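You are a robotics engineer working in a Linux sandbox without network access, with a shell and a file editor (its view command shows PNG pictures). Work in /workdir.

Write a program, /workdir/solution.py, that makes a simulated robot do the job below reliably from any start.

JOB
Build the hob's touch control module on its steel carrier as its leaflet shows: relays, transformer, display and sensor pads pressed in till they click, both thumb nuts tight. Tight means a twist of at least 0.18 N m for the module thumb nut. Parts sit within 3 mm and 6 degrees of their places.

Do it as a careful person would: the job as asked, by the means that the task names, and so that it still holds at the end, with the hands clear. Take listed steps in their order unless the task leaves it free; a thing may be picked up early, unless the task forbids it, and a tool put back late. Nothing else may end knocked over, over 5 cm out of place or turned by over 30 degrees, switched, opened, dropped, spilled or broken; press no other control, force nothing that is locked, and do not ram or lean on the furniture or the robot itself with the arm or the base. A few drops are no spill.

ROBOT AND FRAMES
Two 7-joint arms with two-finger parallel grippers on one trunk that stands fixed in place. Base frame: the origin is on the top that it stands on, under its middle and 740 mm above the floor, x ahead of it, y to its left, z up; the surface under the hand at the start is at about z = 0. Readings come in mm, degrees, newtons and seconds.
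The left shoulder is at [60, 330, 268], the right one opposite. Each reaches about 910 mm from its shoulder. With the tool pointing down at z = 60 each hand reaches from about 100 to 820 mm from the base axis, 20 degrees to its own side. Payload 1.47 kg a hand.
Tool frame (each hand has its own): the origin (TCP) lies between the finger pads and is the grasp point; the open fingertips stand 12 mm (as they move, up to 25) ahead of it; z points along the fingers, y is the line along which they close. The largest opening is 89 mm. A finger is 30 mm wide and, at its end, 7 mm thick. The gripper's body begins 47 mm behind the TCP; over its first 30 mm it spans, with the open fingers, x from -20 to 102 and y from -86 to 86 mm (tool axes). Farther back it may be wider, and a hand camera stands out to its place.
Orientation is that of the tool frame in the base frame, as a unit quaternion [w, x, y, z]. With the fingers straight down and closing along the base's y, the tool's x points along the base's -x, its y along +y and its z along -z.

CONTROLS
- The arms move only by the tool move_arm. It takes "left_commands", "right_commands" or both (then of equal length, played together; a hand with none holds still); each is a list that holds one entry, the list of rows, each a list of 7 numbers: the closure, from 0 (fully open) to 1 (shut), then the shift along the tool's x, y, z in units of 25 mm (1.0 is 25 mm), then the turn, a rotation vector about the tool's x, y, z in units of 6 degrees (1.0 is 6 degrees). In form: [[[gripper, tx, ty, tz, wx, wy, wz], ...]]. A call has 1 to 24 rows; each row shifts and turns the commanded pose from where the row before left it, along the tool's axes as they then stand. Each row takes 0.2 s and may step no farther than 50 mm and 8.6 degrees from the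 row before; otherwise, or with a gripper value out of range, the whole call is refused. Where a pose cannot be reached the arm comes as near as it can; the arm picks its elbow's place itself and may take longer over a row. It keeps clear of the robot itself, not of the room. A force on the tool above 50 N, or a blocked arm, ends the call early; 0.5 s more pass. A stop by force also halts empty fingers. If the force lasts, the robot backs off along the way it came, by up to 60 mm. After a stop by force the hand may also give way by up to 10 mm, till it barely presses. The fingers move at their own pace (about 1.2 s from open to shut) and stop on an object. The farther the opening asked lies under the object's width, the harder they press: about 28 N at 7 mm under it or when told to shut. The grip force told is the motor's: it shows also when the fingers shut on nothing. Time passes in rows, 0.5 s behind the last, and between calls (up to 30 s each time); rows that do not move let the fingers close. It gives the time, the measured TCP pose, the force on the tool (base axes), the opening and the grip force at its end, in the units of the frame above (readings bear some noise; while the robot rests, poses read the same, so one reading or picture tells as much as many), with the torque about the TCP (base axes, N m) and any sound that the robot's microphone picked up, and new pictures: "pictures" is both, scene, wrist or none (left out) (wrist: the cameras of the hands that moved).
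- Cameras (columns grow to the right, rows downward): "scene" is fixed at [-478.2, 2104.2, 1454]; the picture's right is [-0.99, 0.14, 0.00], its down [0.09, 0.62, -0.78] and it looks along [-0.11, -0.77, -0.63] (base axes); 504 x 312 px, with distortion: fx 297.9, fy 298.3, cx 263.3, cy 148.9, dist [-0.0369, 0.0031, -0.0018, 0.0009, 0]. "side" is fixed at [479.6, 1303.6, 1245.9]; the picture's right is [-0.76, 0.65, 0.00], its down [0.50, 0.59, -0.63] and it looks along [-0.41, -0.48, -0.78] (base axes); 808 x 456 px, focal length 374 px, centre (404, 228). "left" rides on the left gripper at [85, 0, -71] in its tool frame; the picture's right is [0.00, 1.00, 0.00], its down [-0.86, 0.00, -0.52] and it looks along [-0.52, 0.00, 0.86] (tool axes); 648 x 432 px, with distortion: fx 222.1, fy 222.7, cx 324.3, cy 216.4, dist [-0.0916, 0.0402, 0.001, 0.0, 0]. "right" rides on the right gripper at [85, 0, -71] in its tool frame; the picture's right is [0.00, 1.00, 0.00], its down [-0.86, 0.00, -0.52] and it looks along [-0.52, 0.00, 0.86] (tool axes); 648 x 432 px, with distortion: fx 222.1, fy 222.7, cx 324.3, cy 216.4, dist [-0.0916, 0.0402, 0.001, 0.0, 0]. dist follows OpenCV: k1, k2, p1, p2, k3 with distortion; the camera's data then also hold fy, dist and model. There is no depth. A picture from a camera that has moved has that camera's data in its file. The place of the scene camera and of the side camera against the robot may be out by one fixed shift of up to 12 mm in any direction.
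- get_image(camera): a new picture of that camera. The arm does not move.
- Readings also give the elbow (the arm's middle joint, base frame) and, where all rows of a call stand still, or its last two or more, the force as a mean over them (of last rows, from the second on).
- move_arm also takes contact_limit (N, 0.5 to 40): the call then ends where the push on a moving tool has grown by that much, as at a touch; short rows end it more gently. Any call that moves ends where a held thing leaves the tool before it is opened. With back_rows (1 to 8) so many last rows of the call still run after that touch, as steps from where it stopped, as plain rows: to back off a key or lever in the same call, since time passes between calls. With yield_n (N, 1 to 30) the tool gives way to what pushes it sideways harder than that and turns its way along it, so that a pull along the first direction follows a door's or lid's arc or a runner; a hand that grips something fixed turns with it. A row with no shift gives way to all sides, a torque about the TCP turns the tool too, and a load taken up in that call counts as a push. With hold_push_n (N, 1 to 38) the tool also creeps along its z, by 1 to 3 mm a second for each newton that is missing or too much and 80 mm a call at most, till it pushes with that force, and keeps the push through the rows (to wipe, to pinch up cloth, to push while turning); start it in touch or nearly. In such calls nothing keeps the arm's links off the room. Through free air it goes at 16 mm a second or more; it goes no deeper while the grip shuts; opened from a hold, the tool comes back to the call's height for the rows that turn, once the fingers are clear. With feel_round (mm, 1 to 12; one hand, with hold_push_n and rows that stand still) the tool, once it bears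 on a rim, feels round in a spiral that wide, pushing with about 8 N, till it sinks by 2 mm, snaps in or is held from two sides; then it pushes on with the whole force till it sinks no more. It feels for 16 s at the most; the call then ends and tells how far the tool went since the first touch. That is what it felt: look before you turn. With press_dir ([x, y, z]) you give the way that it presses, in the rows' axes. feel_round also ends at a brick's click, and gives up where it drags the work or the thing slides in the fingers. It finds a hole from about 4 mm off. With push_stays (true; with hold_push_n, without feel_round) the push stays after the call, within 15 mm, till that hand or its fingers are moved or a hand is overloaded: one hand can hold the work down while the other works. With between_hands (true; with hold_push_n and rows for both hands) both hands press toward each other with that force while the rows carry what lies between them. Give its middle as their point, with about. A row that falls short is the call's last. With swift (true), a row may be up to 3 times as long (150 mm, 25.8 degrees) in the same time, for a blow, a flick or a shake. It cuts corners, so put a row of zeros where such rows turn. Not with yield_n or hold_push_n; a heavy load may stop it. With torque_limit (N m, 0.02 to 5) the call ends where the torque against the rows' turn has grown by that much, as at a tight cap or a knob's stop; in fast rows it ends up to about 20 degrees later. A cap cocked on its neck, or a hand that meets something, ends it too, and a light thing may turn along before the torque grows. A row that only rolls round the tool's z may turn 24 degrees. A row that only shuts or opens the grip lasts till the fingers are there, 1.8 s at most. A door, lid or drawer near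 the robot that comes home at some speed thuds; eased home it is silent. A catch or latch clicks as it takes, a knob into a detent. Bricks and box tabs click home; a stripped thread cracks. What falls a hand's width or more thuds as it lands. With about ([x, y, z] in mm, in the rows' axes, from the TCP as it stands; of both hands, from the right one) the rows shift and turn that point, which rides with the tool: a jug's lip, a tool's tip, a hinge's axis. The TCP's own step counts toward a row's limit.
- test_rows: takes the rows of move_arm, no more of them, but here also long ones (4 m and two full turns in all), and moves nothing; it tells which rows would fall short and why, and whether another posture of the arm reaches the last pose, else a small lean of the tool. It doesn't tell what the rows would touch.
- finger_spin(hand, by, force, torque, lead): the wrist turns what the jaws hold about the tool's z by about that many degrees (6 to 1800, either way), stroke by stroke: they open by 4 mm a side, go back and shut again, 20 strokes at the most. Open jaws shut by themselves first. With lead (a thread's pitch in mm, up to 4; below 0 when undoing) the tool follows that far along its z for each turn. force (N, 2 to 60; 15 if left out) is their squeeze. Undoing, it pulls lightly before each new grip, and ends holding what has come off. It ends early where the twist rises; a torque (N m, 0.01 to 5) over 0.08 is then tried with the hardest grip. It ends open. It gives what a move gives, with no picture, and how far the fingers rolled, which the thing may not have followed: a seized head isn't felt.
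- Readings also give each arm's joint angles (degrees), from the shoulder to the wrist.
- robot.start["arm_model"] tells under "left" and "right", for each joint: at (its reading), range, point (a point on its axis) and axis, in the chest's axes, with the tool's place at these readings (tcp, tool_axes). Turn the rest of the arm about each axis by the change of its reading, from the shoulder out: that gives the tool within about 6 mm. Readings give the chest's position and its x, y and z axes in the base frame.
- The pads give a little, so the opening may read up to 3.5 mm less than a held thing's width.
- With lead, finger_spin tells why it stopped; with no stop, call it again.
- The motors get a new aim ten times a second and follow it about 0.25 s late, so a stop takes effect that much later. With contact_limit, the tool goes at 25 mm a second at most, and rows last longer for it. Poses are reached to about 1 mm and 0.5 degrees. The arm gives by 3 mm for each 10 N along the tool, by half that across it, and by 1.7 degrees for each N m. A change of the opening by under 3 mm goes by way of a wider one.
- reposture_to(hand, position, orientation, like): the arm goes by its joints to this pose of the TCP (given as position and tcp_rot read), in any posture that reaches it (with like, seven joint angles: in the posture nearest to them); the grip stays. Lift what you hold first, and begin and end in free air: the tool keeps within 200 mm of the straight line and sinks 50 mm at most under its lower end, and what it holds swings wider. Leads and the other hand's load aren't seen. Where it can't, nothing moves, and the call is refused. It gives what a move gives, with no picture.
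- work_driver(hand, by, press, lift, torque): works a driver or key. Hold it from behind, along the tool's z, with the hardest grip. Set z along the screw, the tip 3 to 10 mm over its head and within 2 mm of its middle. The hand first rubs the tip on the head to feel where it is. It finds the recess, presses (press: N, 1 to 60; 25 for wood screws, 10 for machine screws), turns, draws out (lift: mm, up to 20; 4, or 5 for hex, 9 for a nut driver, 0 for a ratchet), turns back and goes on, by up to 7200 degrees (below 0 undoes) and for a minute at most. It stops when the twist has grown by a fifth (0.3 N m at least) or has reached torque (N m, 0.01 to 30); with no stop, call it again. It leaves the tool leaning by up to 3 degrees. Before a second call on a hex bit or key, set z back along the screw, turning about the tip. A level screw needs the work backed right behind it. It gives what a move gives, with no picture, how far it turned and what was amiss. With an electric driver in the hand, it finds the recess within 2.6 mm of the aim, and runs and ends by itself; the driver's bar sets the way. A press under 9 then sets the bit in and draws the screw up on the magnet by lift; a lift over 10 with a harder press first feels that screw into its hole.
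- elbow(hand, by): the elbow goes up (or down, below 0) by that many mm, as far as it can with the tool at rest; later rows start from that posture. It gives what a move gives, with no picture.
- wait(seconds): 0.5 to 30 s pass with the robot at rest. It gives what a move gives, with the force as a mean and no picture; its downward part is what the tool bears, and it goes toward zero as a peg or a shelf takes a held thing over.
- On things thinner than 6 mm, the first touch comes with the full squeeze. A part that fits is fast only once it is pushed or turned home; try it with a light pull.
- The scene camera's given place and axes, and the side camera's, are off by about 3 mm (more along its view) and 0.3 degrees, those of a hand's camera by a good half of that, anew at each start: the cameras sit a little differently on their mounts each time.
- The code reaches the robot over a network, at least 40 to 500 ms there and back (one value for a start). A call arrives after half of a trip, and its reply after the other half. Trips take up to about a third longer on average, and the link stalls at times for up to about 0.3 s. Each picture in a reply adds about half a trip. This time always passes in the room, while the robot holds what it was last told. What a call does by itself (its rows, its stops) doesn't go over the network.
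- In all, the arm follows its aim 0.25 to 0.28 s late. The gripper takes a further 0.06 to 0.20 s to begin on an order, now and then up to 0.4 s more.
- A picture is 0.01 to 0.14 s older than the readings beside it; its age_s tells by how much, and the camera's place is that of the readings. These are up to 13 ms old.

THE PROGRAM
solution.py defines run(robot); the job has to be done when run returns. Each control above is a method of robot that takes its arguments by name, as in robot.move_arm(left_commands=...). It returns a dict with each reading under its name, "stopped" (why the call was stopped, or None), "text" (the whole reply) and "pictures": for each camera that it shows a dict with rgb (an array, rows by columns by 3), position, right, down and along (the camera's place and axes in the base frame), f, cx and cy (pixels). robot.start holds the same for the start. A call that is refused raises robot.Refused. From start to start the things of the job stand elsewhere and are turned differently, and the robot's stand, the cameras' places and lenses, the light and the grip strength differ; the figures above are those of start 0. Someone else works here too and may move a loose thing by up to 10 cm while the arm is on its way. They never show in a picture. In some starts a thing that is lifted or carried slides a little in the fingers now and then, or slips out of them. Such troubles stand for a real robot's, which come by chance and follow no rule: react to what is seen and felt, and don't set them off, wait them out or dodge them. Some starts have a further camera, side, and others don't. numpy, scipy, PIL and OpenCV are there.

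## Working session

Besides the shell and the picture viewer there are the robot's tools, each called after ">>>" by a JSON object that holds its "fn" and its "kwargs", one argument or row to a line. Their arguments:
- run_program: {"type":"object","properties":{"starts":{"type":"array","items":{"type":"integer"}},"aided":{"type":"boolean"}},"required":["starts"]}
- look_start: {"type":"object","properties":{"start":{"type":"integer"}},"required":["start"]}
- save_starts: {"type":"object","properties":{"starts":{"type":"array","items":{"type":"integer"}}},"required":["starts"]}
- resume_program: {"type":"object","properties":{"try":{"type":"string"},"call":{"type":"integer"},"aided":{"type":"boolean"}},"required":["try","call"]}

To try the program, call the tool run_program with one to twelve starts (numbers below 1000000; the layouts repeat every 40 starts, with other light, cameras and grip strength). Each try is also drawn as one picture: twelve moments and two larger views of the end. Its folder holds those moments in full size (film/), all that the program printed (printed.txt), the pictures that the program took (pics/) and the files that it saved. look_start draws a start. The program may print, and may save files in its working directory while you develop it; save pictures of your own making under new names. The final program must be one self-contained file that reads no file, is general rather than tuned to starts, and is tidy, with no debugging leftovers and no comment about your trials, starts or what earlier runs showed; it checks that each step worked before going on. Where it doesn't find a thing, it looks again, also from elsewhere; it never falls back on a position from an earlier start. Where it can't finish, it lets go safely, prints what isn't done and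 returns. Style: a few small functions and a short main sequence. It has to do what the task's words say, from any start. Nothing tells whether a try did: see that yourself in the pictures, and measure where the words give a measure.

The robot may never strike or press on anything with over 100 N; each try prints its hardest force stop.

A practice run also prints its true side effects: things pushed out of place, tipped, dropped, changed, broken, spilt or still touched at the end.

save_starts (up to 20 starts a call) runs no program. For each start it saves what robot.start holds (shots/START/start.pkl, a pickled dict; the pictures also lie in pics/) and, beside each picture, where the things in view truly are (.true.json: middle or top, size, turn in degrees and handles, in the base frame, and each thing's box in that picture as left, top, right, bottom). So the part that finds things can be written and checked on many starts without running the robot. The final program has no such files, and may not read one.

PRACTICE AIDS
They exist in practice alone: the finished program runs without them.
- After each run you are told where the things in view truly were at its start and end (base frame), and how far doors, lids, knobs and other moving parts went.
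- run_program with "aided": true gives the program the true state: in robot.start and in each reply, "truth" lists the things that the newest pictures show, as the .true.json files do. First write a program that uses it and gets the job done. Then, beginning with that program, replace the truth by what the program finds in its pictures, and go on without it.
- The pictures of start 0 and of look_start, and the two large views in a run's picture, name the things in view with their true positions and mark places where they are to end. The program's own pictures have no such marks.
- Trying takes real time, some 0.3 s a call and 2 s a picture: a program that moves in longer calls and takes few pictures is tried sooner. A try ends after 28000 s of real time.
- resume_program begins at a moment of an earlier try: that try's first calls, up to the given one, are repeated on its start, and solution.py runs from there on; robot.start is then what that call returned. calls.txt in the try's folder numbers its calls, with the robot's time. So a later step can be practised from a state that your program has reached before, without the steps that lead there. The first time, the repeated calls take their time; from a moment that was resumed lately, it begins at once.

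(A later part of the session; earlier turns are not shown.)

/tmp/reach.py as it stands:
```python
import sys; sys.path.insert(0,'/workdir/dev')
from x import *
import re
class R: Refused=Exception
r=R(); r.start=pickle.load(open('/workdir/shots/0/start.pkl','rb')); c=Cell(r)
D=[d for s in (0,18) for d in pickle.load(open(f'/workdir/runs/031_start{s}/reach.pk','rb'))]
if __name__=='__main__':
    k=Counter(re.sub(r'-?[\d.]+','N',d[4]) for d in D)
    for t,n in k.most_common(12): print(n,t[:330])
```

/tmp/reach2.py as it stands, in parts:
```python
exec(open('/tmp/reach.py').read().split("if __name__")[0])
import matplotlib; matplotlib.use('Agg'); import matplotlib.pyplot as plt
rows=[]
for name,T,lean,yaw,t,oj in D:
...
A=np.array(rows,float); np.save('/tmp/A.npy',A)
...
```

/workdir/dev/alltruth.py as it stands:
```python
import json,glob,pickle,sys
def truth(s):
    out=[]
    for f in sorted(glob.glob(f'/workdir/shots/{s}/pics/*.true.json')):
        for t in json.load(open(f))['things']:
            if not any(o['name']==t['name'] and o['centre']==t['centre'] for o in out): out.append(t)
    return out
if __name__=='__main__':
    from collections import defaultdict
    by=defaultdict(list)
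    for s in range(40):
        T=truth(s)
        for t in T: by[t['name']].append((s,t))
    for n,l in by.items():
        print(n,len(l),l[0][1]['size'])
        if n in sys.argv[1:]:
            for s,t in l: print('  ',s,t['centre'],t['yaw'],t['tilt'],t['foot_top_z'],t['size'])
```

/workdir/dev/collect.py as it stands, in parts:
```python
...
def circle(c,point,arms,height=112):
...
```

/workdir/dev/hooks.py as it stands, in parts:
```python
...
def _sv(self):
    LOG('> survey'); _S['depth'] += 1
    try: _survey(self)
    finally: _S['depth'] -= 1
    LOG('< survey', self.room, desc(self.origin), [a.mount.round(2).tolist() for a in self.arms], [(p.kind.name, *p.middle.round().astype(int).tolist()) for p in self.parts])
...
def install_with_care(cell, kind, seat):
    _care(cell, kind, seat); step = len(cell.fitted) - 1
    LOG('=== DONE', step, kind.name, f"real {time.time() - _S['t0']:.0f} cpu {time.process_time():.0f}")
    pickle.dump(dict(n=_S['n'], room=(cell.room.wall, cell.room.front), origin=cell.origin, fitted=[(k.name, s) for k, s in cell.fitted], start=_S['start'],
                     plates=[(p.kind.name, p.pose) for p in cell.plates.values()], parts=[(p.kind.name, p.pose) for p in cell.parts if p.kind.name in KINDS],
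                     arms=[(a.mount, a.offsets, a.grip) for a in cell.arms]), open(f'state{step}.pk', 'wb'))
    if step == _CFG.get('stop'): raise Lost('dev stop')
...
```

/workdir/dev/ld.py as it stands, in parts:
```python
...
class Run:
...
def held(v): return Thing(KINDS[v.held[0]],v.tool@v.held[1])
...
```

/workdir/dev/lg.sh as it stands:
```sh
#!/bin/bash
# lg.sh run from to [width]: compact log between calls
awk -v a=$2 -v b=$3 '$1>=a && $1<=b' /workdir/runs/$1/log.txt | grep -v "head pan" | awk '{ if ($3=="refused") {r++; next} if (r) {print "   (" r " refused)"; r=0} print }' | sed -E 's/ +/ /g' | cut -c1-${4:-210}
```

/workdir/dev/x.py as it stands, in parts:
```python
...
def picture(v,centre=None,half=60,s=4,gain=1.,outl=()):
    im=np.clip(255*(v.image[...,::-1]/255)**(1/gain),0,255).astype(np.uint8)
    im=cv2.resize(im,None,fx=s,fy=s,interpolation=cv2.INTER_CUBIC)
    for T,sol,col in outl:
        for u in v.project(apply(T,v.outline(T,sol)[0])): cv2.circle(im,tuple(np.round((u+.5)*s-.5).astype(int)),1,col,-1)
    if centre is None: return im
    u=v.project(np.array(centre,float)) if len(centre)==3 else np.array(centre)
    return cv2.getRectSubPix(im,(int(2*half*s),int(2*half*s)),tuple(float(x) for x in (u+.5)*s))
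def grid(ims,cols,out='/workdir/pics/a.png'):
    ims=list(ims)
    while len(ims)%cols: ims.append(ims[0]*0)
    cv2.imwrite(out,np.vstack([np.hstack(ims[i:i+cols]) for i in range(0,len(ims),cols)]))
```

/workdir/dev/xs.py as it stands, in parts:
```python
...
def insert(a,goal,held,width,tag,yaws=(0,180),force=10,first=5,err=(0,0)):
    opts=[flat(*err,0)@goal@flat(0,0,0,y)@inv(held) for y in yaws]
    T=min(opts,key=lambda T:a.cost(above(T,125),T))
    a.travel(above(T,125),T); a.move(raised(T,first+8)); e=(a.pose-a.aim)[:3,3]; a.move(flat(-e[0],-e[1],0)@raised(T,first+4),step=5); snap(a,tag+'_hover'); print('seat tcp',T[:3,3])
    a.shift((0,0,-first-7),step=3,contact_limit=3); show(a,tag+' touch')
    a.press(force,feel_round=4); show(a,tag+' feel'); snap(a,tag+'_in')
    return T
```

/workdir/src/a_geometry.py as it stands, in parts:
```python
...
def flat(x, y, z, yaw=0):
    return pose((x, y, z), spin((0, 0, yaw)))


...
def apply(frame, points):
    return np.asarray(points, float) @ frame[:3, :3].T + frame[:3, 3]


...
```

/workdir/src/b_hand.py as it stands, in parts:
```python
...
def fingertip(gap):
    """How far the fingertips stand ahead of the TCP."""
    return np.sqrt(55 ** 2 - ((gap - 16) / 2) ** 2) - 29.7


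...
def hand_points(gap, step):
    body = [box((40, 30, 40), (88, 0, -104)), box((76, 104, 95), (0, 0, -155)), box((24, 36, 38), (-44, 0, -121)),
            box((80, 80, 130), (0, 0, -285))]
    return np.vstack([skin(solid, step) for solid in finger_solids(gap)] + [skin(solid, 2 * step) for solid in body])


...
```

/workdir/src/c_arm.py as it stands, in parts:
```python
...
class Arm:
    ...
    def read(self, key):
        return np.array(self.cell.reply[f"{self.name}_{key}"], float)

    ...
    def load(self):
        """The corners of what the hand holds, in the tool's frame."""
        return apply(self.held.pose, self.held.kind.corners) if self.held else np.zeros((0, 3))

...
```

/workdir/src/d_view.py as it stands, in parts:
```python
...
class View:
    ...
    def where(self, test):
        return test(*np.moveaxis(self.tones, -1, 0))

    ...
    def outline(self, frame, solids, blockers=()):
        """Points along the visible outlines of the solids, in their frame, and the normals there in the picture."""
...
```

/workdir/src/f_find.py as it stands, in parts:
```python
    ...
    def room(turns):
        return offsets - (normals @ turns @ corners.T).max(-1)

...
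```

View /workdir/pics/a.png

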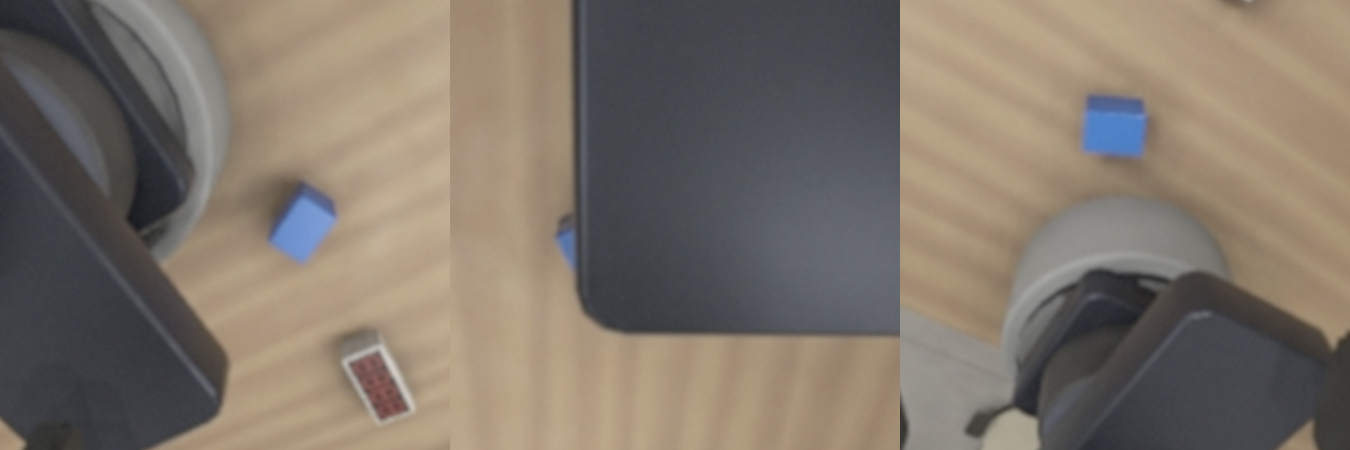

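```bash
cd /workdir/dev; cat >> x.py <<'E'
def scatter(x,y,col,xr,yr,title='',size=450,tick=20):
    im=np.full((size,size,3),255,np.uint8); f=lambda a,b:(int((a-xr[0])/(xr[1]-xr[0])*size),int((yr[1]-b)/(yr[1]-yr[0])*size))
    for a in range(int(xr[0])//tick*tick,int(xr[1]),tick): cv2.line(im,f(a,yr[0]),f(a,yr[1]),(220,)*3); cv2.putText(im,str(a),(f(a,0)[0],size-3),0,.35,(0,0,0))
    for b in range(int(yr[0])//tick*tick,int(yr[1]),tick): cv2.line(im,f(xr[0],b),f(xr[1],b),(220,)*3); cv2.putText(im,str(b),(2,f(0,b)[1]),0,.35,(0,0,0))
    for a,b,c in zip(x,y,col): cv2.circle(im,f(np.clip(a,*xr),np.clip(b,*yr)),3,tuple(int(v) for v in c),-1)
    cv2.putText(im,title,(40,15),0,.5,(0,0,0)); return im
E
python - <<'E'
s=open('/tmp/reach2.py').read().replace("import matplotlib; matplotlib.use('Agg'); import matplotlib.pyplot as plt\n","")
s=s[:s.index('fig,ax')]+'''
col=np.where(A[:,11:12]>0,(0,160,0),np.where(A[:,2:3]>0,(200,160,0),(0,0,255)))
grid([scatter(A[m,xi],A[m,3],col[m],xr,(-30,80),tt) for m,xi,xr,tt in (((A[:,0]==1)&(A[:,1]==0),6,(20,180),'own arm: hand-column axis / body'),((A[:,0]==0)&(A[:,1]==0),6,(20,180),'other arm'),(A[:,1]==1,5,(-30,80),'pole: room(hand) / body'))],3)
'''
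open('/tmp/reach2.py','w').write(s)
E
python /tmp/reach2.py
```

```text
(no output)
```

View /workdir/pics/a.png

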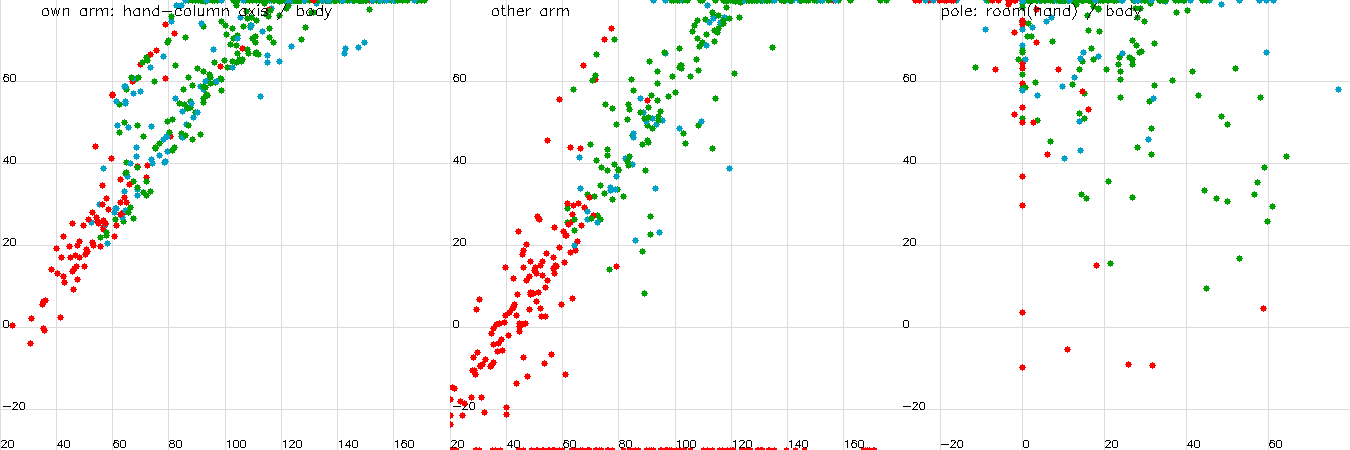

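```bash
cd /workdir/dev; cat > /tmp/reach3.py <<'E'
exec(open('/tmp/reach.py').read().split("if __name__")[0])
H=[];
for name,T,lean,yaw,t,oj in D:
    if 'every row' in t or 'another posture' in t: H.append(apply(T,hand_points(33,5)))
H=np.vstack(H); H=H[norm(H[:,:2],axis=1)<170]
def pl(m,i,j,xr,tt):
    im=scatter([],[],[],xr,(0,220),tt); P=H[m]
    u=((P[:,i]-xr[0])/(xr[1]-xr[0])*450).astype(int); v=((220-P[:,j])/220*450).astype(int); k=(u>=0)&(u<450)&(v>=0)&(v<450); im[v[k],u[k]]=(0,140,0); return im
grid([pl(np.abs(H[:,1])<26,0,2,(-60,160),'x-z, |y|<26'),pl((H[:,0]>35)&(H[:,0]<72),1,2,(-110,110),'y-z, 35<x<72'),pl((H[:,0]>-20)&(H[:,0]<35),1,2,(-110,110),'y-z, -20<x<35')],3)
E
python /tmp/reach3.py
```

```text
(no output)
```

View /workdir/pics/a.png

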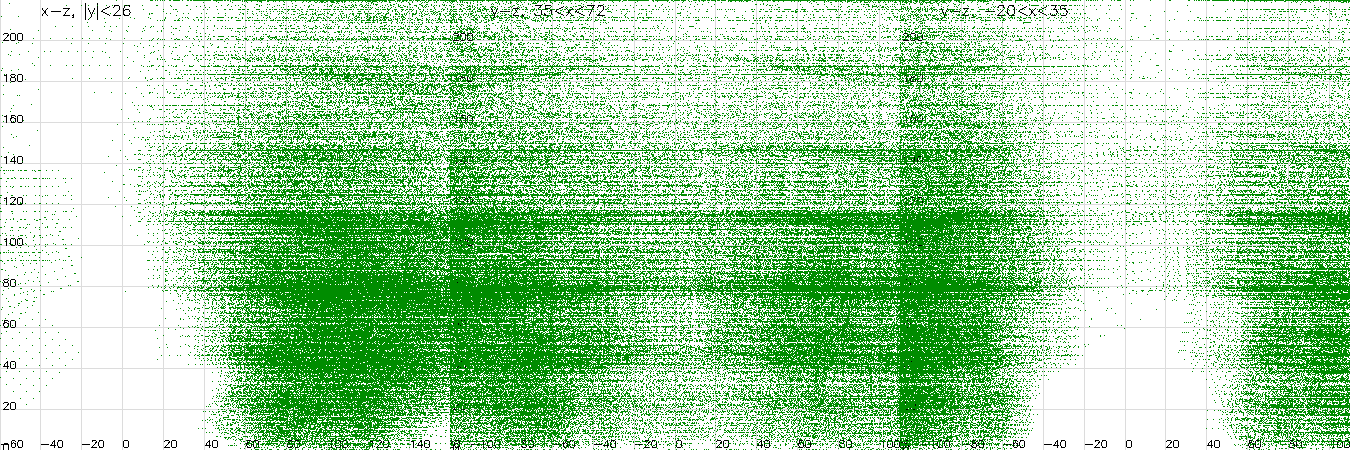

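```bash
cd /workdir; cat > dev/seat.py <<'E'
"""seat.py batch: one line per insertion"""
import re,glob,sys
for f in sorted(glob.glob(f'/workdir/runs/{sys.argv[1]}_start*/log.txt')):
    L=open(f).read().split('\n'); out=[]; cur=None
    for l in L:
        if '> install' in l: kind=re.search(r'> install ([a-z ]+) \[',l).group(1); hold=[]
        if ' held ' in l and 'TRUE' in l and ' slid' not in l: hold.append(re.search(r'off ([\d.]+)',l).group(1))
        if '> push_home' in l: z0=float(re.search(r'\[([^\]]*)\]',l).group(1).split()[2]); cur=[]
        elif cur is not None and ' . ' in l and ('stopped' in l or 'hold_push' in l or 'heard' in l or 'finger_spin' in l):
            z=float(re.search(r'\} \[([^\]]*)\]',l).group(1).split(',')[2]); o=re.search(r'\{([^}]*)\}',l).group(1)
            tag='S' if 'finger_spin' in l else 'F' if 'feel' in o else 'P'+o.split(': ')[1] if 'hold' in o else 't'
            cur.append(f"{tag}{'*' if 'snap' in l else ''}:{z-z0:.1f}")
        if cur is not None and (' let_go ' in l or '! install' in l):
            m=re.search(r'TRUE [a-z ]+ \[([^\]]*)\] tilt (\d+)',l)
            out.append(f"{kind.split()[-1][:5]}({'/'.join(hold)}) {' '.join(cur)} {'z'+m.group(1).split(',')[2].strip()[:-2] if m else 'FAIL'}"); cur=None
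    print(f.split('/')[-2][4:], ' | '.join(out))
E
python dev/seat.py 030; grep -h "finger_spin" runs/030_start8/log.txt | sed -E 's/ +/ /g' | cut -c1-420 | head -8
```

```text
start0 
start13 board(0.3/0.2) t:1.0 t:0.2 z28 | relay(0.9/0.2) t*:3.7 z37 | relay(0.2/0.3) t*:0.8 z37 | relay(0.2/0.2) t*:-0.1 z37 | relay(0.4/0.4) t:4.5 F*:0.5 z37 | trans(0.7/0.3) t:4.7 F*:0.8 z39 | space(0.5/0.5) t:47.5 F:0.5 z42 | space(0.4/0.1) t:16.4 t:0.7 t:0.7 z42 | board(0.4/0.3) t:17.3 F:-1.2 z62 | nut(0.6/0.6) t:14.1 F:6.1 S:2.5 S:-0.3 S:-2.2 z67 | nut(0.4/0.4) t:13.8 F:5.8 S:1.4 S:-1.4 S:-1.8 z67 | displ(0.4/0.7) t:3.4 F*:-0.5 z67 | pad(0.6/0.1) t:6.1 P6:0.7 P9*:-0.3 z67 | pad(0.4/0.5) t:6.0 P6*:0.5 z67 | pad(0.9/1.0) t:4.8 P6*:-0.4 z67
start18 board(0.2/0.6) t:0.2 z28 | relay(0.7/0.3) t*:1.2 z37 | relay(0.5/0.3) t:4.1 F*:0.6 z37 | relay(0.5/0.7) t*:1.2 z37
start2 board(1.0/0.4) t:41.8 t:15.1 t:1.0 z28 | relay(0.2/0.3) t*:0.0 z37 | relay(0.3/0.3) t*:0.8 z37 | relay(0.3/0.3) t*:0.3 z37 | relay(0.5/1.0) t*:0.4 z37 | trans(0.9/0.3) t*:-0.1 z39 | space(0.4/0.3) t:0.1 z42 | space(0.2/0.5) t:47.1 F:0.6 t:0.7 z42 | board(0.4/0.6) t:17.3 F:9.2 t:8.7 z62 | nut(0.8/0.4) t:13.6 F:5.9 S:1.7 S:-1.3 S:-1.6 z67 | nut(0.3/0.9) t:14.6 F:6.5 S:3.1 S:1.7 S:0.3 z67 | displ(1.8/2.1) t:6.1 F*:2.2 z67 | pad(0.5/0.4) P6*:-0.6 z67 | pad(0.1/0.5) t:6.3 P6:2.0 P9*:-0.3 z68
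start27 
start28 board(0.3/0.6) t:-0.1 z28 | relay(0.6/0.7) t*:0.3 z37 | relay(0.2/0.4) t:4.6 F*:0.9 z37 | relay(0.4/0.5) t*:-0.3 z37 | relay(1.1/0.6) t:4.7 F*:0.7 z37 | trans(0.3/0.4) t:3.3 F*:-0.9 z39 | space(0.5/0.2) t:46.4 F:-0.3 z42 | space(0.8/1.0) t:45.8 F:-1.2 z42 | board(0.9/0.6) t:17.0 F:0.1 z62
start36 board(0.5/0.6) t:0.3 z28 | relay(0.0/0.5) t*:0.0 z37 | relay(0.7/0.4) t*:0.4 z37 | relay(1.0/1.3) t:3.2 F*:-1.2 z37 | relay(1.0/0.9) t:3.4 F*:-0.5 z37 | trans(0.8/0.8) t*:0.1 z39 | space(0.8/0.3) t:47.3 F:0.0 z42 | space(0.4/0.4) t:46.5 F:-0.1 z42 | board(0.7/0.4) t:0.8 t:0.7 t:0.6 z62 | nut(0.1/0.5) t:14.5 F:6.5 S:3.7 S:1.0 S:0.3 z67
start8 board(0.3/0.7) t:0.6 t:0.6 t:0.5 z28 | relay(0.7/0.9) t*:2.9 z37 | relay(1.0/0.8) t*:-0.1 z37 | relay(0.3/0.3) t*:0.6 z37 | relay(0.9/1.0) t*:4.5 z37 | trans(0.6/0.3) t*:0.4 z39 | space(0.5/0.6)  z42 | space(0.8/0.5) t:0.0 z42 | board(0.4/0.4) t:14.2 t:0.0 z62 | nut(0.4/0.4) t:13.7 F:5.2 S:2.4 S:-1.1 S:-2.2 z67 | nut(0.6/0.5) t:5.9 S:1.7 S:-1.5 S:-1.9 z67 | displ(0.2/0.7) t:3.6 F*:-0.4 z67 | pad(0.3/0.5) t*:-0.2 z68 | pad(0.4/0.5) t*:-0.4 z67 | pad(0.5/0.5) t*:-0.7 z67
 797 1433.6 . finger_spin right {'by': 1800} [277.2, 236.7, 92.3] F [-0.4, 0.1, -0.7] T [0.01, -0.01, -0.01] gap 37.1 ['head pan, tilt: [13.7, 63.8]', 'fingers rolled: 1070.0', 'strokes: 7']
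 798 1495.2 . finger_spin right {'by': 1800} [277.7, 237.5, 88.8] F [0.2, 0.4, 0.8] T [-0.04, 0.03, 0.01] gap 37.1 ['head pan, tilt: [13.7, 63.8]', 'fingers rolled: 900.0', 'strokes: 6']
 799 1529.8 . finger_spin right {'by': 1800} [277.8, 237.3, 87.7] F [0.5, -0.9, 0.7] T [-0.01, 0.04, 0.0] gap 37.1 ['head pan, tilt: [13.7, 63.8]', 'fingers rolled: 222.0', 'strokes: 4', 'stopped: the twist at the wrist rose to the torque asked for']
 846 1664.2 . finger_spin left {'by': 1800} [279.1, 29.4, 92.2] F [0.5, -0.7, 0.2] T [-0.01, 0.01, -0.01] gap 36.5 ['head pan, tilt: [13.7, 63.8]', 'fingers rolled: 1200.0', 'strokes: 7']
 847 1725.7 . finger_spin left {'by': 1800} [279.0, 29.6, 89.0] F [0.1, 0.2, 0.1] T [0.02, -0.01, 0.01] gap 37.2 ['head pan, tilt: [13.7, 63.8]', 'fingers rolled: 900.0', 'strokes: 6']
 848 1748.9 . finger_spin left {'by': 1800} [279.2, 29.4, 88.6] F [0.2, 0.4, -0.2] T [0.01, 0.0, 0.0] gap 37.2 ['head pan, tilt: [13.7, 63.8]', 'fingers rolled: 84.0', 'strokes: 3', 'stopped: the twist at the wrist rose to the torque asked for']
```

```bash
cd /workdir; cat > dev/perc.py <<'E'
"""perc.py batch: examinations, flips, troubles"""
import re,glob,sys
for f in sorted(glob.glob(f'/workdir/runs/{sys.argv[1]}_start*/log.txt')):
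    if len(sys.argv)>2 and f.split('/')[-2].split('start')[1] not in sys.argv[2:]: continue
    out=[]; sh=''
    for l in open(f):
        n=l.split()[0] if l.split() else ''
        if '< sharpen' in l: sh=re.search(r'([\d.]+, -?[\d.]+)\) cpu',l).group(1).replace(', ','/').replace('0.','.')
        if ' marks ' in l: mk=re.search(r'marks \[([^\]]*)\]',l).group(1).replace('None','-').replace(' ','').replace('0.','.').replace('1.0','1')
        if '< examine' in l:
            m=re.search(r'examine ([a-z ]+) \[[^\]]*\] tilt (\d+) yaw \S+ \| TRUE ([a-z ]+) \[[^\]]*\] tilt (\d+) yaw \S+ off ([\d.]+)',l)
            if not m: out.append(f'{n}:none'); continue
            k,t,_,tt,off=m.groups(); bad=abs(int(t)-int(tt))>8 and not('spacer' in k and abs(180-int(t)-int(tt))<8) or float(off)>1.5
            out.append(f"{n}:{k.split()[-1][:4]} {t}" + (f" TRUE {tt} off {off} {sh} [{mk}] <<<" if bad else f" {sh}" if float(sh.split('/')[0])<.5 else ''))
        if '< set_down' in l: out.append('PUT')
        if '! install' in l: out.append('!'+l.split('! install')[1].strip()[:40])
        if 'left the tool' in l: out.append('SLIP')
        if '> survey' in l: out.append('survey')
        if '=== DONE' in l: out.append('='+l.split()[4])
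        if ' END ' in l: out.append('END '+l.split()[1])
    print(f.split('/')[-2][4:], '; '.join(out))
E
python dev/perc.py 030 2 8 13 18 36
```

```text
start13 survey; =1; 123:rela 0; =2; 167:rela 0; =3; 213:rela 0; =4; 276:rela 0; PUT; 314:rela 1; PUT; 349:rela 0; =5; 395:tran 0; =6; 448:spac 0; !the seat of the spacer is out of reach; PUT; survey; 538:spac 0; !the seat of the spacer is out of reach; PUT; survey; 620:spac 0; !the seat of the spacer is out of reach; PUT; survey; 703:spac 0; !the seat of the spacer is out of reach; PUT; survey; 797:spac 0; =7; 848:spac 1; =8; =9; 949:nut 1; =10; 995:nut 90; PUT; 1028:nut 90; PUT; 1075:nut 1; =11; 1115:disp 1; =12; 1154:pad 0; =13; 1199:pad 0; PUT; 1238:pad 0; =14; 1286:pad 86; PUT; 1320:pad 90; PUT; 1359:pad 0; =15; END 2679.2
start18 survey; =1; 123:rela 2; PUT; 162:rela 1; =2; 202:rela 0; !there is no way to grip the relay; survey; 252:rela 2; PUT; 283:rela 1; PUT; 318:rela 1; PUT; 352:rela 1; PUT; 387:rela 2; PUT; 418:rela 1; =3; 460:rela 2; PUT; 492:rela 0; =4; 531:rela 0; !there is no way to grip the relay; survey; 582:rela 0; !there is no way to grip the relay; survey; 634:rela 0; !there is no way to grip the relay; survey; 699:rela 0; !there is no way to grip the relay; survey; 750:rela 0; !there is no way to grip the relay; survey; 802:rela 0; !there is no way to grip the relay; END 1522.6
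start2 survey; =1; 139:rela 91; PUT; 183:rela 1; PUT; 217:rela 0; =2; 264:rela 0; PUT; 303:rela 0; =3; 345:rela 0; SLIP; !the right arm was stopped on its way; survey; 422:rela 1; SLIP; !the left arm was stopped on its way; survey; 502:rela 0; =4; 547:rela 0; =5; 588:tran 0; =6; 630:spac 0; =7; 673:spac 0; =8; =9; 779:nut 13; SLIP; !the right arm was stopped on its way; survey; 846:nut 2; PUT; 878:nut 1; PUT; 909:nut 1; PUT; 943:nut 0; =10; 990:nut 0; !the seat of the thumb nut is out of reac; PUT; survey; 1070:nut 0; !the seat of the thumb nut is out of reac; PUT; survey; 1149:nut 0; !the seat of the thumb nut is out of reac; PUT; survey; 1228:nut 0; !the seat of the thumb nut is out of reac; PUT; survey; 1310:nut 1; PUT; 1356:nut 1; =11; 1404:disp 0; =12; 1461:pad 0; !there is no way to grip the sensor pad; survey; 1580:pad 95; PUT; 1629:pad 0; =13; 1672:pad 0; =14; 1729:pad 0; !there is no way to grip the sensor pad; survey; 1823:pad 0; !there is no way to grip the sensor pad; survey; 1939:pad 0; !there is no way to grip the sensor pad; survey; 2055:pad 0; !there is no way to grip the sensor pad; survey; 2152:pad 0; !there is no way to grip the sensor pad; survey; 2249:pad 0; !there is no way to grip the sensor pad; END 4794.3
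start36 survey; =1; 118:rela 91; PUT; 154:rela 0; SLIP; !the right arm was stopped on its way; survey; 221:rela 90; PUT; 264:rela 0; =2; 310:rela 0; PUT; 347:rela 0; =3; 386:rela 0; =4; 428:rela 0; =5; 468:tran 0; =6; 504:spac 0; =7; 548:spac 0; =8; =9; 638:nut 0; =10; END 1526.1
start8 survey; =1; 131:rela 90; PUT; 164:rela 0; !the module is not where it was; PUT; survey; 240:rela 0; =2; 284:rela 90; PUT; 321:rela 180; PUT; 361:rela 90; PUT; 401:rela 0; =3; 449:rela 0; =4; 493:rela 2; PUT; 527:rela 1; =5; 567:tran 20; PUT; 602:tran 0; =6; 641:spac 0; =7; 686:spac 0; =8; =9; 768:nut 1; =10; 822:nut 0; =11; 888:disp 80 TRUE 22 off 1.3 .58/.03 [.08,.23] <<<; PUT; 925:disp 180; PUT; 959:disp 90; PUT; 993:disp 0; =12; 1035:pad 0; =13; 1082:pad 0; PUT; 1115:pad 0; =14; 1150:pad 0; =15; END 2304.6
```

```bash
cd /workdir; grep -E "< sharpen|marks|fit take" runs/030_start18/log.txt | awk '$1<470' | sed -E 's/ +/ /g; s/TRUE [a-z ]+/T /' | cut -c1-170 | head -24; grep -E "< sharpen" runs/030_start2/log.txt | awk '$1>770 && $1<1000' | sed -E 's/ +/ /g; s/TRUE [a-z ]+/T /' | cut -c1-170; grep -h -m1 "< survey" runs/030_start{18,2,8}/log.txt | sed -E 's/ +/ /g' | cut -c1-230
```

```text
 84 166.1 fit take views [84] [288.1 458.1 24. 0. -83.3] moved [-0.22, 0.31, 0.0] -0.0 share 0.82
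 90 174.3 fit take views [90] [288.4 458. 23.9 0.1 -83.3] moved [-0.0, -0.37, 0.0] 0.2 share 0.70
 123 232.8 < sharpen (relay [ 369.3 -332.9 10.6] tilt 2 yaw 105.6 | T [369.0, -333.0, 10.0] tilt 0 yaw 106.0 off 0.3, 0.78, 0.12) cpu 0.8
 123 232.8 marks [1.0, None, None, 0.0] views [116, 120, 123]
 128 244.5 fit take views [128] [ 369.5 -333.2 0.6 1.6 106. ] moved [0.36, -0.08, 0.0] 0.5 share 0.76
 131 248.9 fit take views [131] [ 368.6 -333.3 0.9 1.6 106. ] moved [-0.76, -0.24, 0.0] -0.0 share 0.38
 153 286.5 < sharpen (relay [ 350.3 -149.8 19.6] tilt 179 yaw -179.8 | T [350.0, -150.0, 19.0] tilt 0 yaw 180.0 off 0.4, 0.66, 0.11) cpu 0.9
 162 302.2 marks [0.0, 0.0, 1.0, 0.12] views [145, 149, 153, 156, 161]
 167 311.0 fit take views [167] [ 350.4 -150.4 9.6 0.7 -179.3] moved [0.11, -0.42, 0.0] 0.6 share 0.76
 171 316.6 fit take views [171] [ 350.8 -150. 9.6 0.7 -179.7] moved [0.53, -0.06, 0.0] -0.4 share 0.54
 202 363.8 < sharpen (relay [71.1 46.6 10. ] tilt 0 yaw 25.9 | T [71.0, 47.0, 10.0] tilt 0 yaw 25.0 off 0.4, 0.58, 0.11) cpu 1.1
 202 363.8 marks [None, None, None, None] views [193, 198, 202]
 252 464.3 < sharpen (relay [347.2 -90.9 19.6] tilt 2 yaw 154.1 | T [347.0, -91.0, 19.0] tilt 0 yaw 154.0 off 0.2, 0.76, 0.24) cpu 1.2
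 252 464.3 marks [1.0, None, None, 0.0] views [244, 248, 251]
 257 474.6 fit take views [257] [347.2 -91. 9.6 1.7 153.8] moved [-0.13, 0.11, 0.0] -0.2 share 0.79
 260 478.9 fit take views [260] [347.7 -91.1 9.5 1.8 154. ] moved [0.42, -0.25, 0.0] 0.2 share 0.52
 283 515.9 < sharpen (relay [370.6 50.3 10.6] tilt 1 yaw 150.5 | T [371.0, 50.0, 10.0] tilt 0 yaw 150.0 off 0.5, 0.78, 0.24) cpu 1.1
 283 515.9 marks [1.0, 0.53, 0.0, 0.0] views [274, 278, 282]
 288 527.0 fit take views [288] [370.6 50.4 0.6 1.4 151.2] moved [-0.11, 0.41, 0.0] 0.7 share 0.71
 295 535.6 fit take views [295] [370.7 50.5 0.5 1.5 152.8] moved [0.18, -0.15, 0.0] 1.7 share 0.62
 318 574.3 < sharpen (relay [369.4 50.5 10.9] tilt 1 yaw -29.1 | T [369.0, 51.0, 10.0] tilt 0 yaw -30.0 off 0.6, 0.79, 0.22) cpu 1.3
 318 574.3 marks [1.0, 0.25, 0.0, 0.0] views [309, 313, 317]
 323 585.6 fit take views [323] [369.5 50.1 0.9 1.1 -28.1] moved [0.05, -0.18, 0.0] 1.0 share 0.78
 329 593.2 fit take views [329] [369.3 50. 0.8 1.1 -27.4] moved [-0.16, 0.01, 0.0] 0.7 share 0.68
 779 1412.7 < sharpen (thumb nut [ 457.2 -315.3 8.8] tilt 13 yaw -66.2 | T [457.0, -315.0, 8.0] tilt 12 yaw 18.0 off 0.4, 0.80, 0.52) cpu 0.9
 846 1551.6 < sharpen (thumb nut [ 487.6 -321.1 7.8] tilt 2 yaw -123.1 | T [488.0, -321.0, 7.0] tilt 0 yaw 92.0 off 0.4, 0.84, 0.88) cpu 0.8
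 878 1612.9 < sharpen (thumb nut [ 407.4 -398.3 16.8] tilt 1 yaw 157.5 | T [407.0, -398.0, 16.0] tilt 0 yaw -53.0 off 0.5, 0.84, 0.50) cpu 1.1
 909 1670.7 < sharpen (thumb nut [ 411.4 -397.4 16.9] tilt 1 yaw 143.4 | T [411.0, -397.0, 16.0] tilt 0 yaw -151.0 off 0.6, 0.76, 0.44) cpu 1.0
 943 1731.4 < sharpen (thumb nut [ 409.9 -397.5 16.8] tilt 0 yaw 27.8 | T [410.0, -397.0, 16.0] tilt 0 yaw 126.0 off 0.5, 0.85, 0.52) cpu 1.1
 990 1960.4 < sharpen (thumb nut [ 112.2 -510.8 7. ] tilt 0 yaw 175.7 | T [112.0, -511.0, 7.0] tilt 0 yaw 5.0 off 0.3, 0.84, 0.54) cpu 1.0
 59 100.2 < survey Room(wall=np.float64(-480.0), front=np.float64(531.0)) [275.7 152. 0. 0. -91.5] [[-1.21, 1.27, 1.95, -0.04, -0.01, -0.08], [-0.21, -0.29, -0.05, 0.28, -0.12, -0.08]] [('display', 153, 39, 8), ('transformer', 125
 65 118.8 < survey Room(wall=np.float64(-687.0), front=np.float64(528.0)) [292.6 -58.2 0. 0. -34.5] [[-0.35, 0.93, -4.88, 0.1, 0.01, 0.02], [-1.33, 1.98, -0.87, 0.16, -0.18, -0.1]] [('display', 337, -540, 8), ('transformer', 278, 
 60 99.1 < survey Room(wall=np.float64(-480.0), front=np.float64(531.0)) [278.7 135.1 0. 0. -89.9] [[-0.76, -1.12, 1.31, 0.12, 0.1, -0.01], [0.36, 1.12, -2.83, 0.27, -0.05, -0.07]] [('display', 453, -65, 13), ('relay', 418, -303, 
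```

```bash
cd /workdir; dev/lg.sh 030_start8 164 200 190; for s in 2 36; do grep -B0 -A0 -E "left the tool" runs/030_start$s/log.txt | sed -E 's/ +/ /g' | cut -c1-330; done
```

```text
 164 294.6 < sharpen (relay [ 330.3 -169.8 19. ] tilt 0 yaw 89.6 | TRUE blue relay [330.0, -170.0, 19.0] tilt 0 yaw 90.0 off 0.4, 0.72, 0.23) cpu 1.3
 164 294.6 marks [1.0, None, None, 0.08] views [157, 161, 164]
 164 294.6 < examine relay [ 330.3 -169.8 19. ] tilt 0 yaw 89.6 | TRUE blue relay [330.0, -170.0, 19.0] tilt 0 yaw 90.0 off 0.4 cpu 3.9
 164 294.6 > take right relay [ 330.3 -169.8 19. ] tilt 0 yaw 89.6 | TRUE blue relay [330.0, -170.0, 19.0] tilt 0 yaw 90.0 off 0.4 [ -0. 0. 31.2 180. 180. ] 22
 169 307.9 fit take views [169] [ 330.3 -169.4 9. 0. 89.7] moved [0.0, 0.36, 0.0] 0.1 share 0.81
 176 316.4 fit take views [176] [ 329.3 -169.1 8.8 0.2 90. ] moved [-0.01, 0.26, 0.0] 0.3 share 0.54
 178 319.1 < take True cpu 0.2
 178 319.1 < take_for_seat right cpu 1.0
 182 325.6 held relay [279. 210.6 71.3] tilt 0 yaw -90.1 | TRUE blue relay [279.0, 211.0, 72.0] tilt 0 yaw -90.0 off 0.4 gap 21.9
 182 325.6 slid [ 0. 0. -0.7] shares [0.85, 0.39, 0.39]
 182 325.6 fit align views [182] [278.7 135. 24. 0. -90. ] moved [0.0, 0.0, 0.0] -0.0 share 0.00
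 182 325.6 ! line_up the module is not where it was
 182 325.6 ! install the module is not where it was
 185 330.2 > set_down right [ 329.4 -169.1 40.3 179.8 -89.8]
 191 340.2 let_go relay [ 330. -168.8 19.6] tilt 0 yaw 90.0 | TRUE blue relay [330.0, -169.0, 19.0] tilt 0 yaw 90.0 off 0.2
 191 340.2 < set_down relay [ 330. -168.8 19.6] tilt 0 yaw 90.0 | TRUE blue relay [330.0, -169.0, 19.0] tilt 0 yaw 90.0 off 0.2 cpu 0.0
 191 340.2 > survey
 360 666.6 . reposture_to right {} [364.0, -190.0, 127.5] F [0.2, -0.8, 0.0] T [0.07, -0.01, -0.03] gap 0.0 ['stopped (right hand): the held thing left the tool; the commanded pose is now the measured one']
--
 441 828.3 . reposture_to left {} [210.0, -117.2, 126.6] F [-0.9, -0.9, 0.5] T [0.02, -0.02, 0.01] gap 0.2 ['heard: thud', 'stopped (left hand): the held thing left the tool; the commanded pose is now the measured one']
--
 791 1441.7 . reposture_to right {} [437.0, -371.5, 174.4] F [-1.6, 0.3, -1.3] T [0.0, -0.1, 0.02] gap 0.1 ['heard: thud', 'stopped (right hand): the held thing left the tool; the commanded pose is now the measured one']
 165 356.7 . reposture_to right {} [363.0, -44.3, 133.1] F [-0.7, 1.4, 0.0] T [-0.09, -0.11, -0.03] gap 0.0 ['head pan, tilt: [14.8, 65.9]', 'stopped (right hand): the held thing left the tool; the commanded pose is now the measured one']
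```

```bash
cd /workdir; cat > dev/slips.py <<'E'
import re,glob,sys
for f in sorted(glob.glob(f'/workdir/runs/{sys.argv[1]}_start*/log.txt')):
    n=0; pend=None; sl=[]
    for l in open(f):
        if '> take ' in l: src=re.search(r'take (\w+ [a-z ]+ \[[^\]]*\])',l).group(1)
        if '< take True' in l: n+=1; t0=float(l.split()[1])
        if ' slid ' in l:
            z=float(re.search(r'slid \[([^\]]*)\]',l).group(1).split()[2])
            if abs(z)>1.5: sl.append(z)
        if 'left the tool' in l: pend=f"{l.split()[0]} {re.sub(' +',' ',src)} slip in {l.split()[3]} at {re.search(r'} (.[^]]*.)',l).group(1)} after {float(l.split()[1])-t0:.1f}s"; k=src.split(' [')[0].split()[-1]
        if pend and '< survey' in l: print('   ',pend,'->',re.findall(r"\('[a-z ]*%s', ([^)]*)\)"%k,l)); pend=None
    print(f.split('/')[-2],'carries',n,'slides',sl)
E
python dev/slips.py 030; cd dev; python - <<'E'
from ld import *
r=Run('030_start8'); v=r(182); T=v.origin@flat(0,0,24)
print(len(v.outline(T,POWER_BOARD.outlines)[0]), len(v.outline(T,POWER_BOARD.outlines,[held(v)])[0]))
grid([picture(v,s=1.5,outl=[(T,POWER_BOARD.outlines,(0,0,255))])],1)
E
```

```text
246 211Traceback (most recent call last):
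  File "/workdir/dev/slips.py", line 5, in <module>
    if '> take ' in l: src=re.search(r'take (\w+ [a-z ]+ \[[^\]]*\])',l).group(1)
                           ^^^^^^^^^^^^^^^^^^^^^^^^^^^^^^^^^^^^^^^^^^^^^^^^^^^
AttributeError: 'NoneType' object has no attribute 'group'
```

View /workdir/pics/a.png

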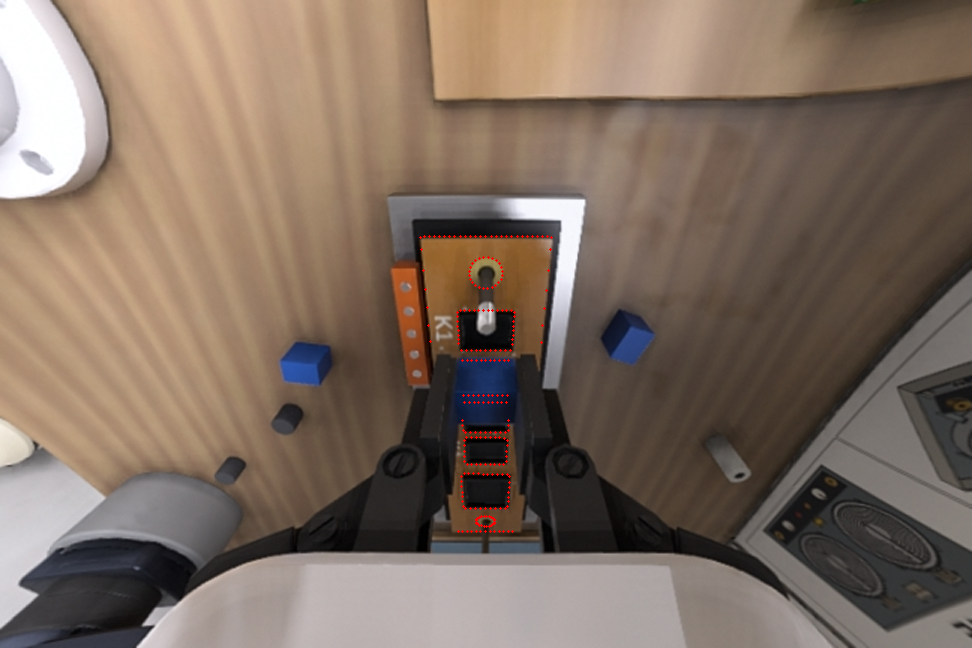

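```bash
cd /workdir; sed -i "s/r'take (/r'take +(/" dev/slips.py; python dev/slips.py 030; python - <<'E'
import sys; sys.path.insert(0,'/workdir/dev')
from ld import *
r=Run('030_start8'); print(r(182).origin[2,3])
from alltruth import truth
for s in range(40):
    out=[]
    for t in truth(s):
        x,y,z=t['centre']
        if any(k in t['name'] for k in ('relay','spacer','pad','nut','display','transf')):
            d=[np.hypot(x-60,y+330),np.hypot(x-60,y-330),np.hypot(max(x-75,0),max(abs(y)-28,0))]
            if min(d[:2])<125 or d[2]<50: out.append(f"{t['name'].split()[-1]}({x:.0f},{y:.0f}) t{t['tilt']} {'P' if d[2]<50 else 'C'}{d[2] if d[2]<50 else min(d[:2]):.0f}")
    if out: print(s,*out)
E
```

```text
030_start0 carries 6 slides []
030_start13 carries 26 slides []
030_start18 carries 11 slides []
    360 right relay [ 365.9 -370. 19. ] slip in reposture_to at [364.0, -190.0, 127.5] after 2.3s -> ['298, -347, 20', '371, -354, 21']
    441 left relay [ 298.9 -346.2 19.6] slip in reposture_to at [210.0, -117.2, 126.6] after 3.1s -> ['240, -199, 12', '370, -354, 20']
    791 right thumb nut [ 457.2 -315.3 8.8] slip in reposture_to at [437.0, -371.5, 174.4] after 2.5s -> ['487, -322, 8', '111, -512, 14']
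030_start2 carries 29 slides [1.6, -2.4]
030_start27 carries 6 slides []
030_start28 carries 11 slides []
    165 right relay [ 409.5 -231.1 19. ] slip in reposture_to at [363.0, -44.3, 133.1] after 2.8s -> ['204, -110, 10', '79, 87, 11', '408, -196, 20', '272, -274, 21']
030_start36 carries 14 slides [2.5]
030_start8 carries 26 slides []
0.0
2 relay(112,-428) t0 C111 pad(152,-406) t0 C119
3 spacer(160,-372) t0 C108 display(117,-258) t0 C92
4 spacer(11,-415) t0 C98
8 pad(72,62) t0 P34
10 relay(181,-346) t0 C122
14 spacer(180,-360) t0 C124 transformer(109,-11) t0 P34
15 relay(75,-72) t0 P44
16 spacer(103,-43) t0 P32 display(40,-224) t0 C108
17 relay(116,-226) t0 C118
20 nut(155,-261) t0 C117
21 nut(112,-19) t0 P37
26 nut(123,7) t0 P48
28 nut(156,-393) t0 C115
30 pad(99,27) t0 P24
31 nut(170,-349) t0 C112
35 spacer(15,-408) t0 C90
36 nut(69,-253) t0 C78
38 transformer(85,43) t0 P18
```

```bash
cd /workdir/dev; python - <<'E'
from ld import *
r=Run('030_start8'); print(repr((r(182).origin@flat(0,0,24))[2,3]))
E
cat > /tmp/reach4.py <<'E'
exec(open('/tmp/reach.py').read().split("if __name__")[0])
A=np.load('/tmp/A.npy'); X=[]
for (name,T,lean,yaw,t,oj),a in zip(D,A):
    if a[1] or a[3]<34 or 'stretched' in t or ('joint' in t and not a[2]): continue
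    H=apply(T,hand_points(33,3))-c.arms[1].chain.base; rr=norm(H[:,:2],axis=1)
    tip=apply(T,(0,0,fingertip(33)))-c.arms[1].chain.base
    if norm(tip[:2])<110: X.append((norm(tip[:2]),rr[H[:,2]<tip[2]+15].min(),tip[2],lean,a[2]))
X=np.array(X); col=np.where(X[:,4:]>0,(0,160,0),(0,0,255))
grid([scatter(X[m,1],X[m,3]+np.random.uniform(-2,2,m.sum()),col[m],(50,110),(-30,70),t,tick=10) for m,t in ((X[:,2]<6,'z4: finger-axis / lean'),((X[:,2]>6)&(X[:,2]<10),'z8'),(X[:,2]>10,'z40'))],3)
E
python /tmp/reach4.py
```

```text
np.float64(24.000000000000007)
```

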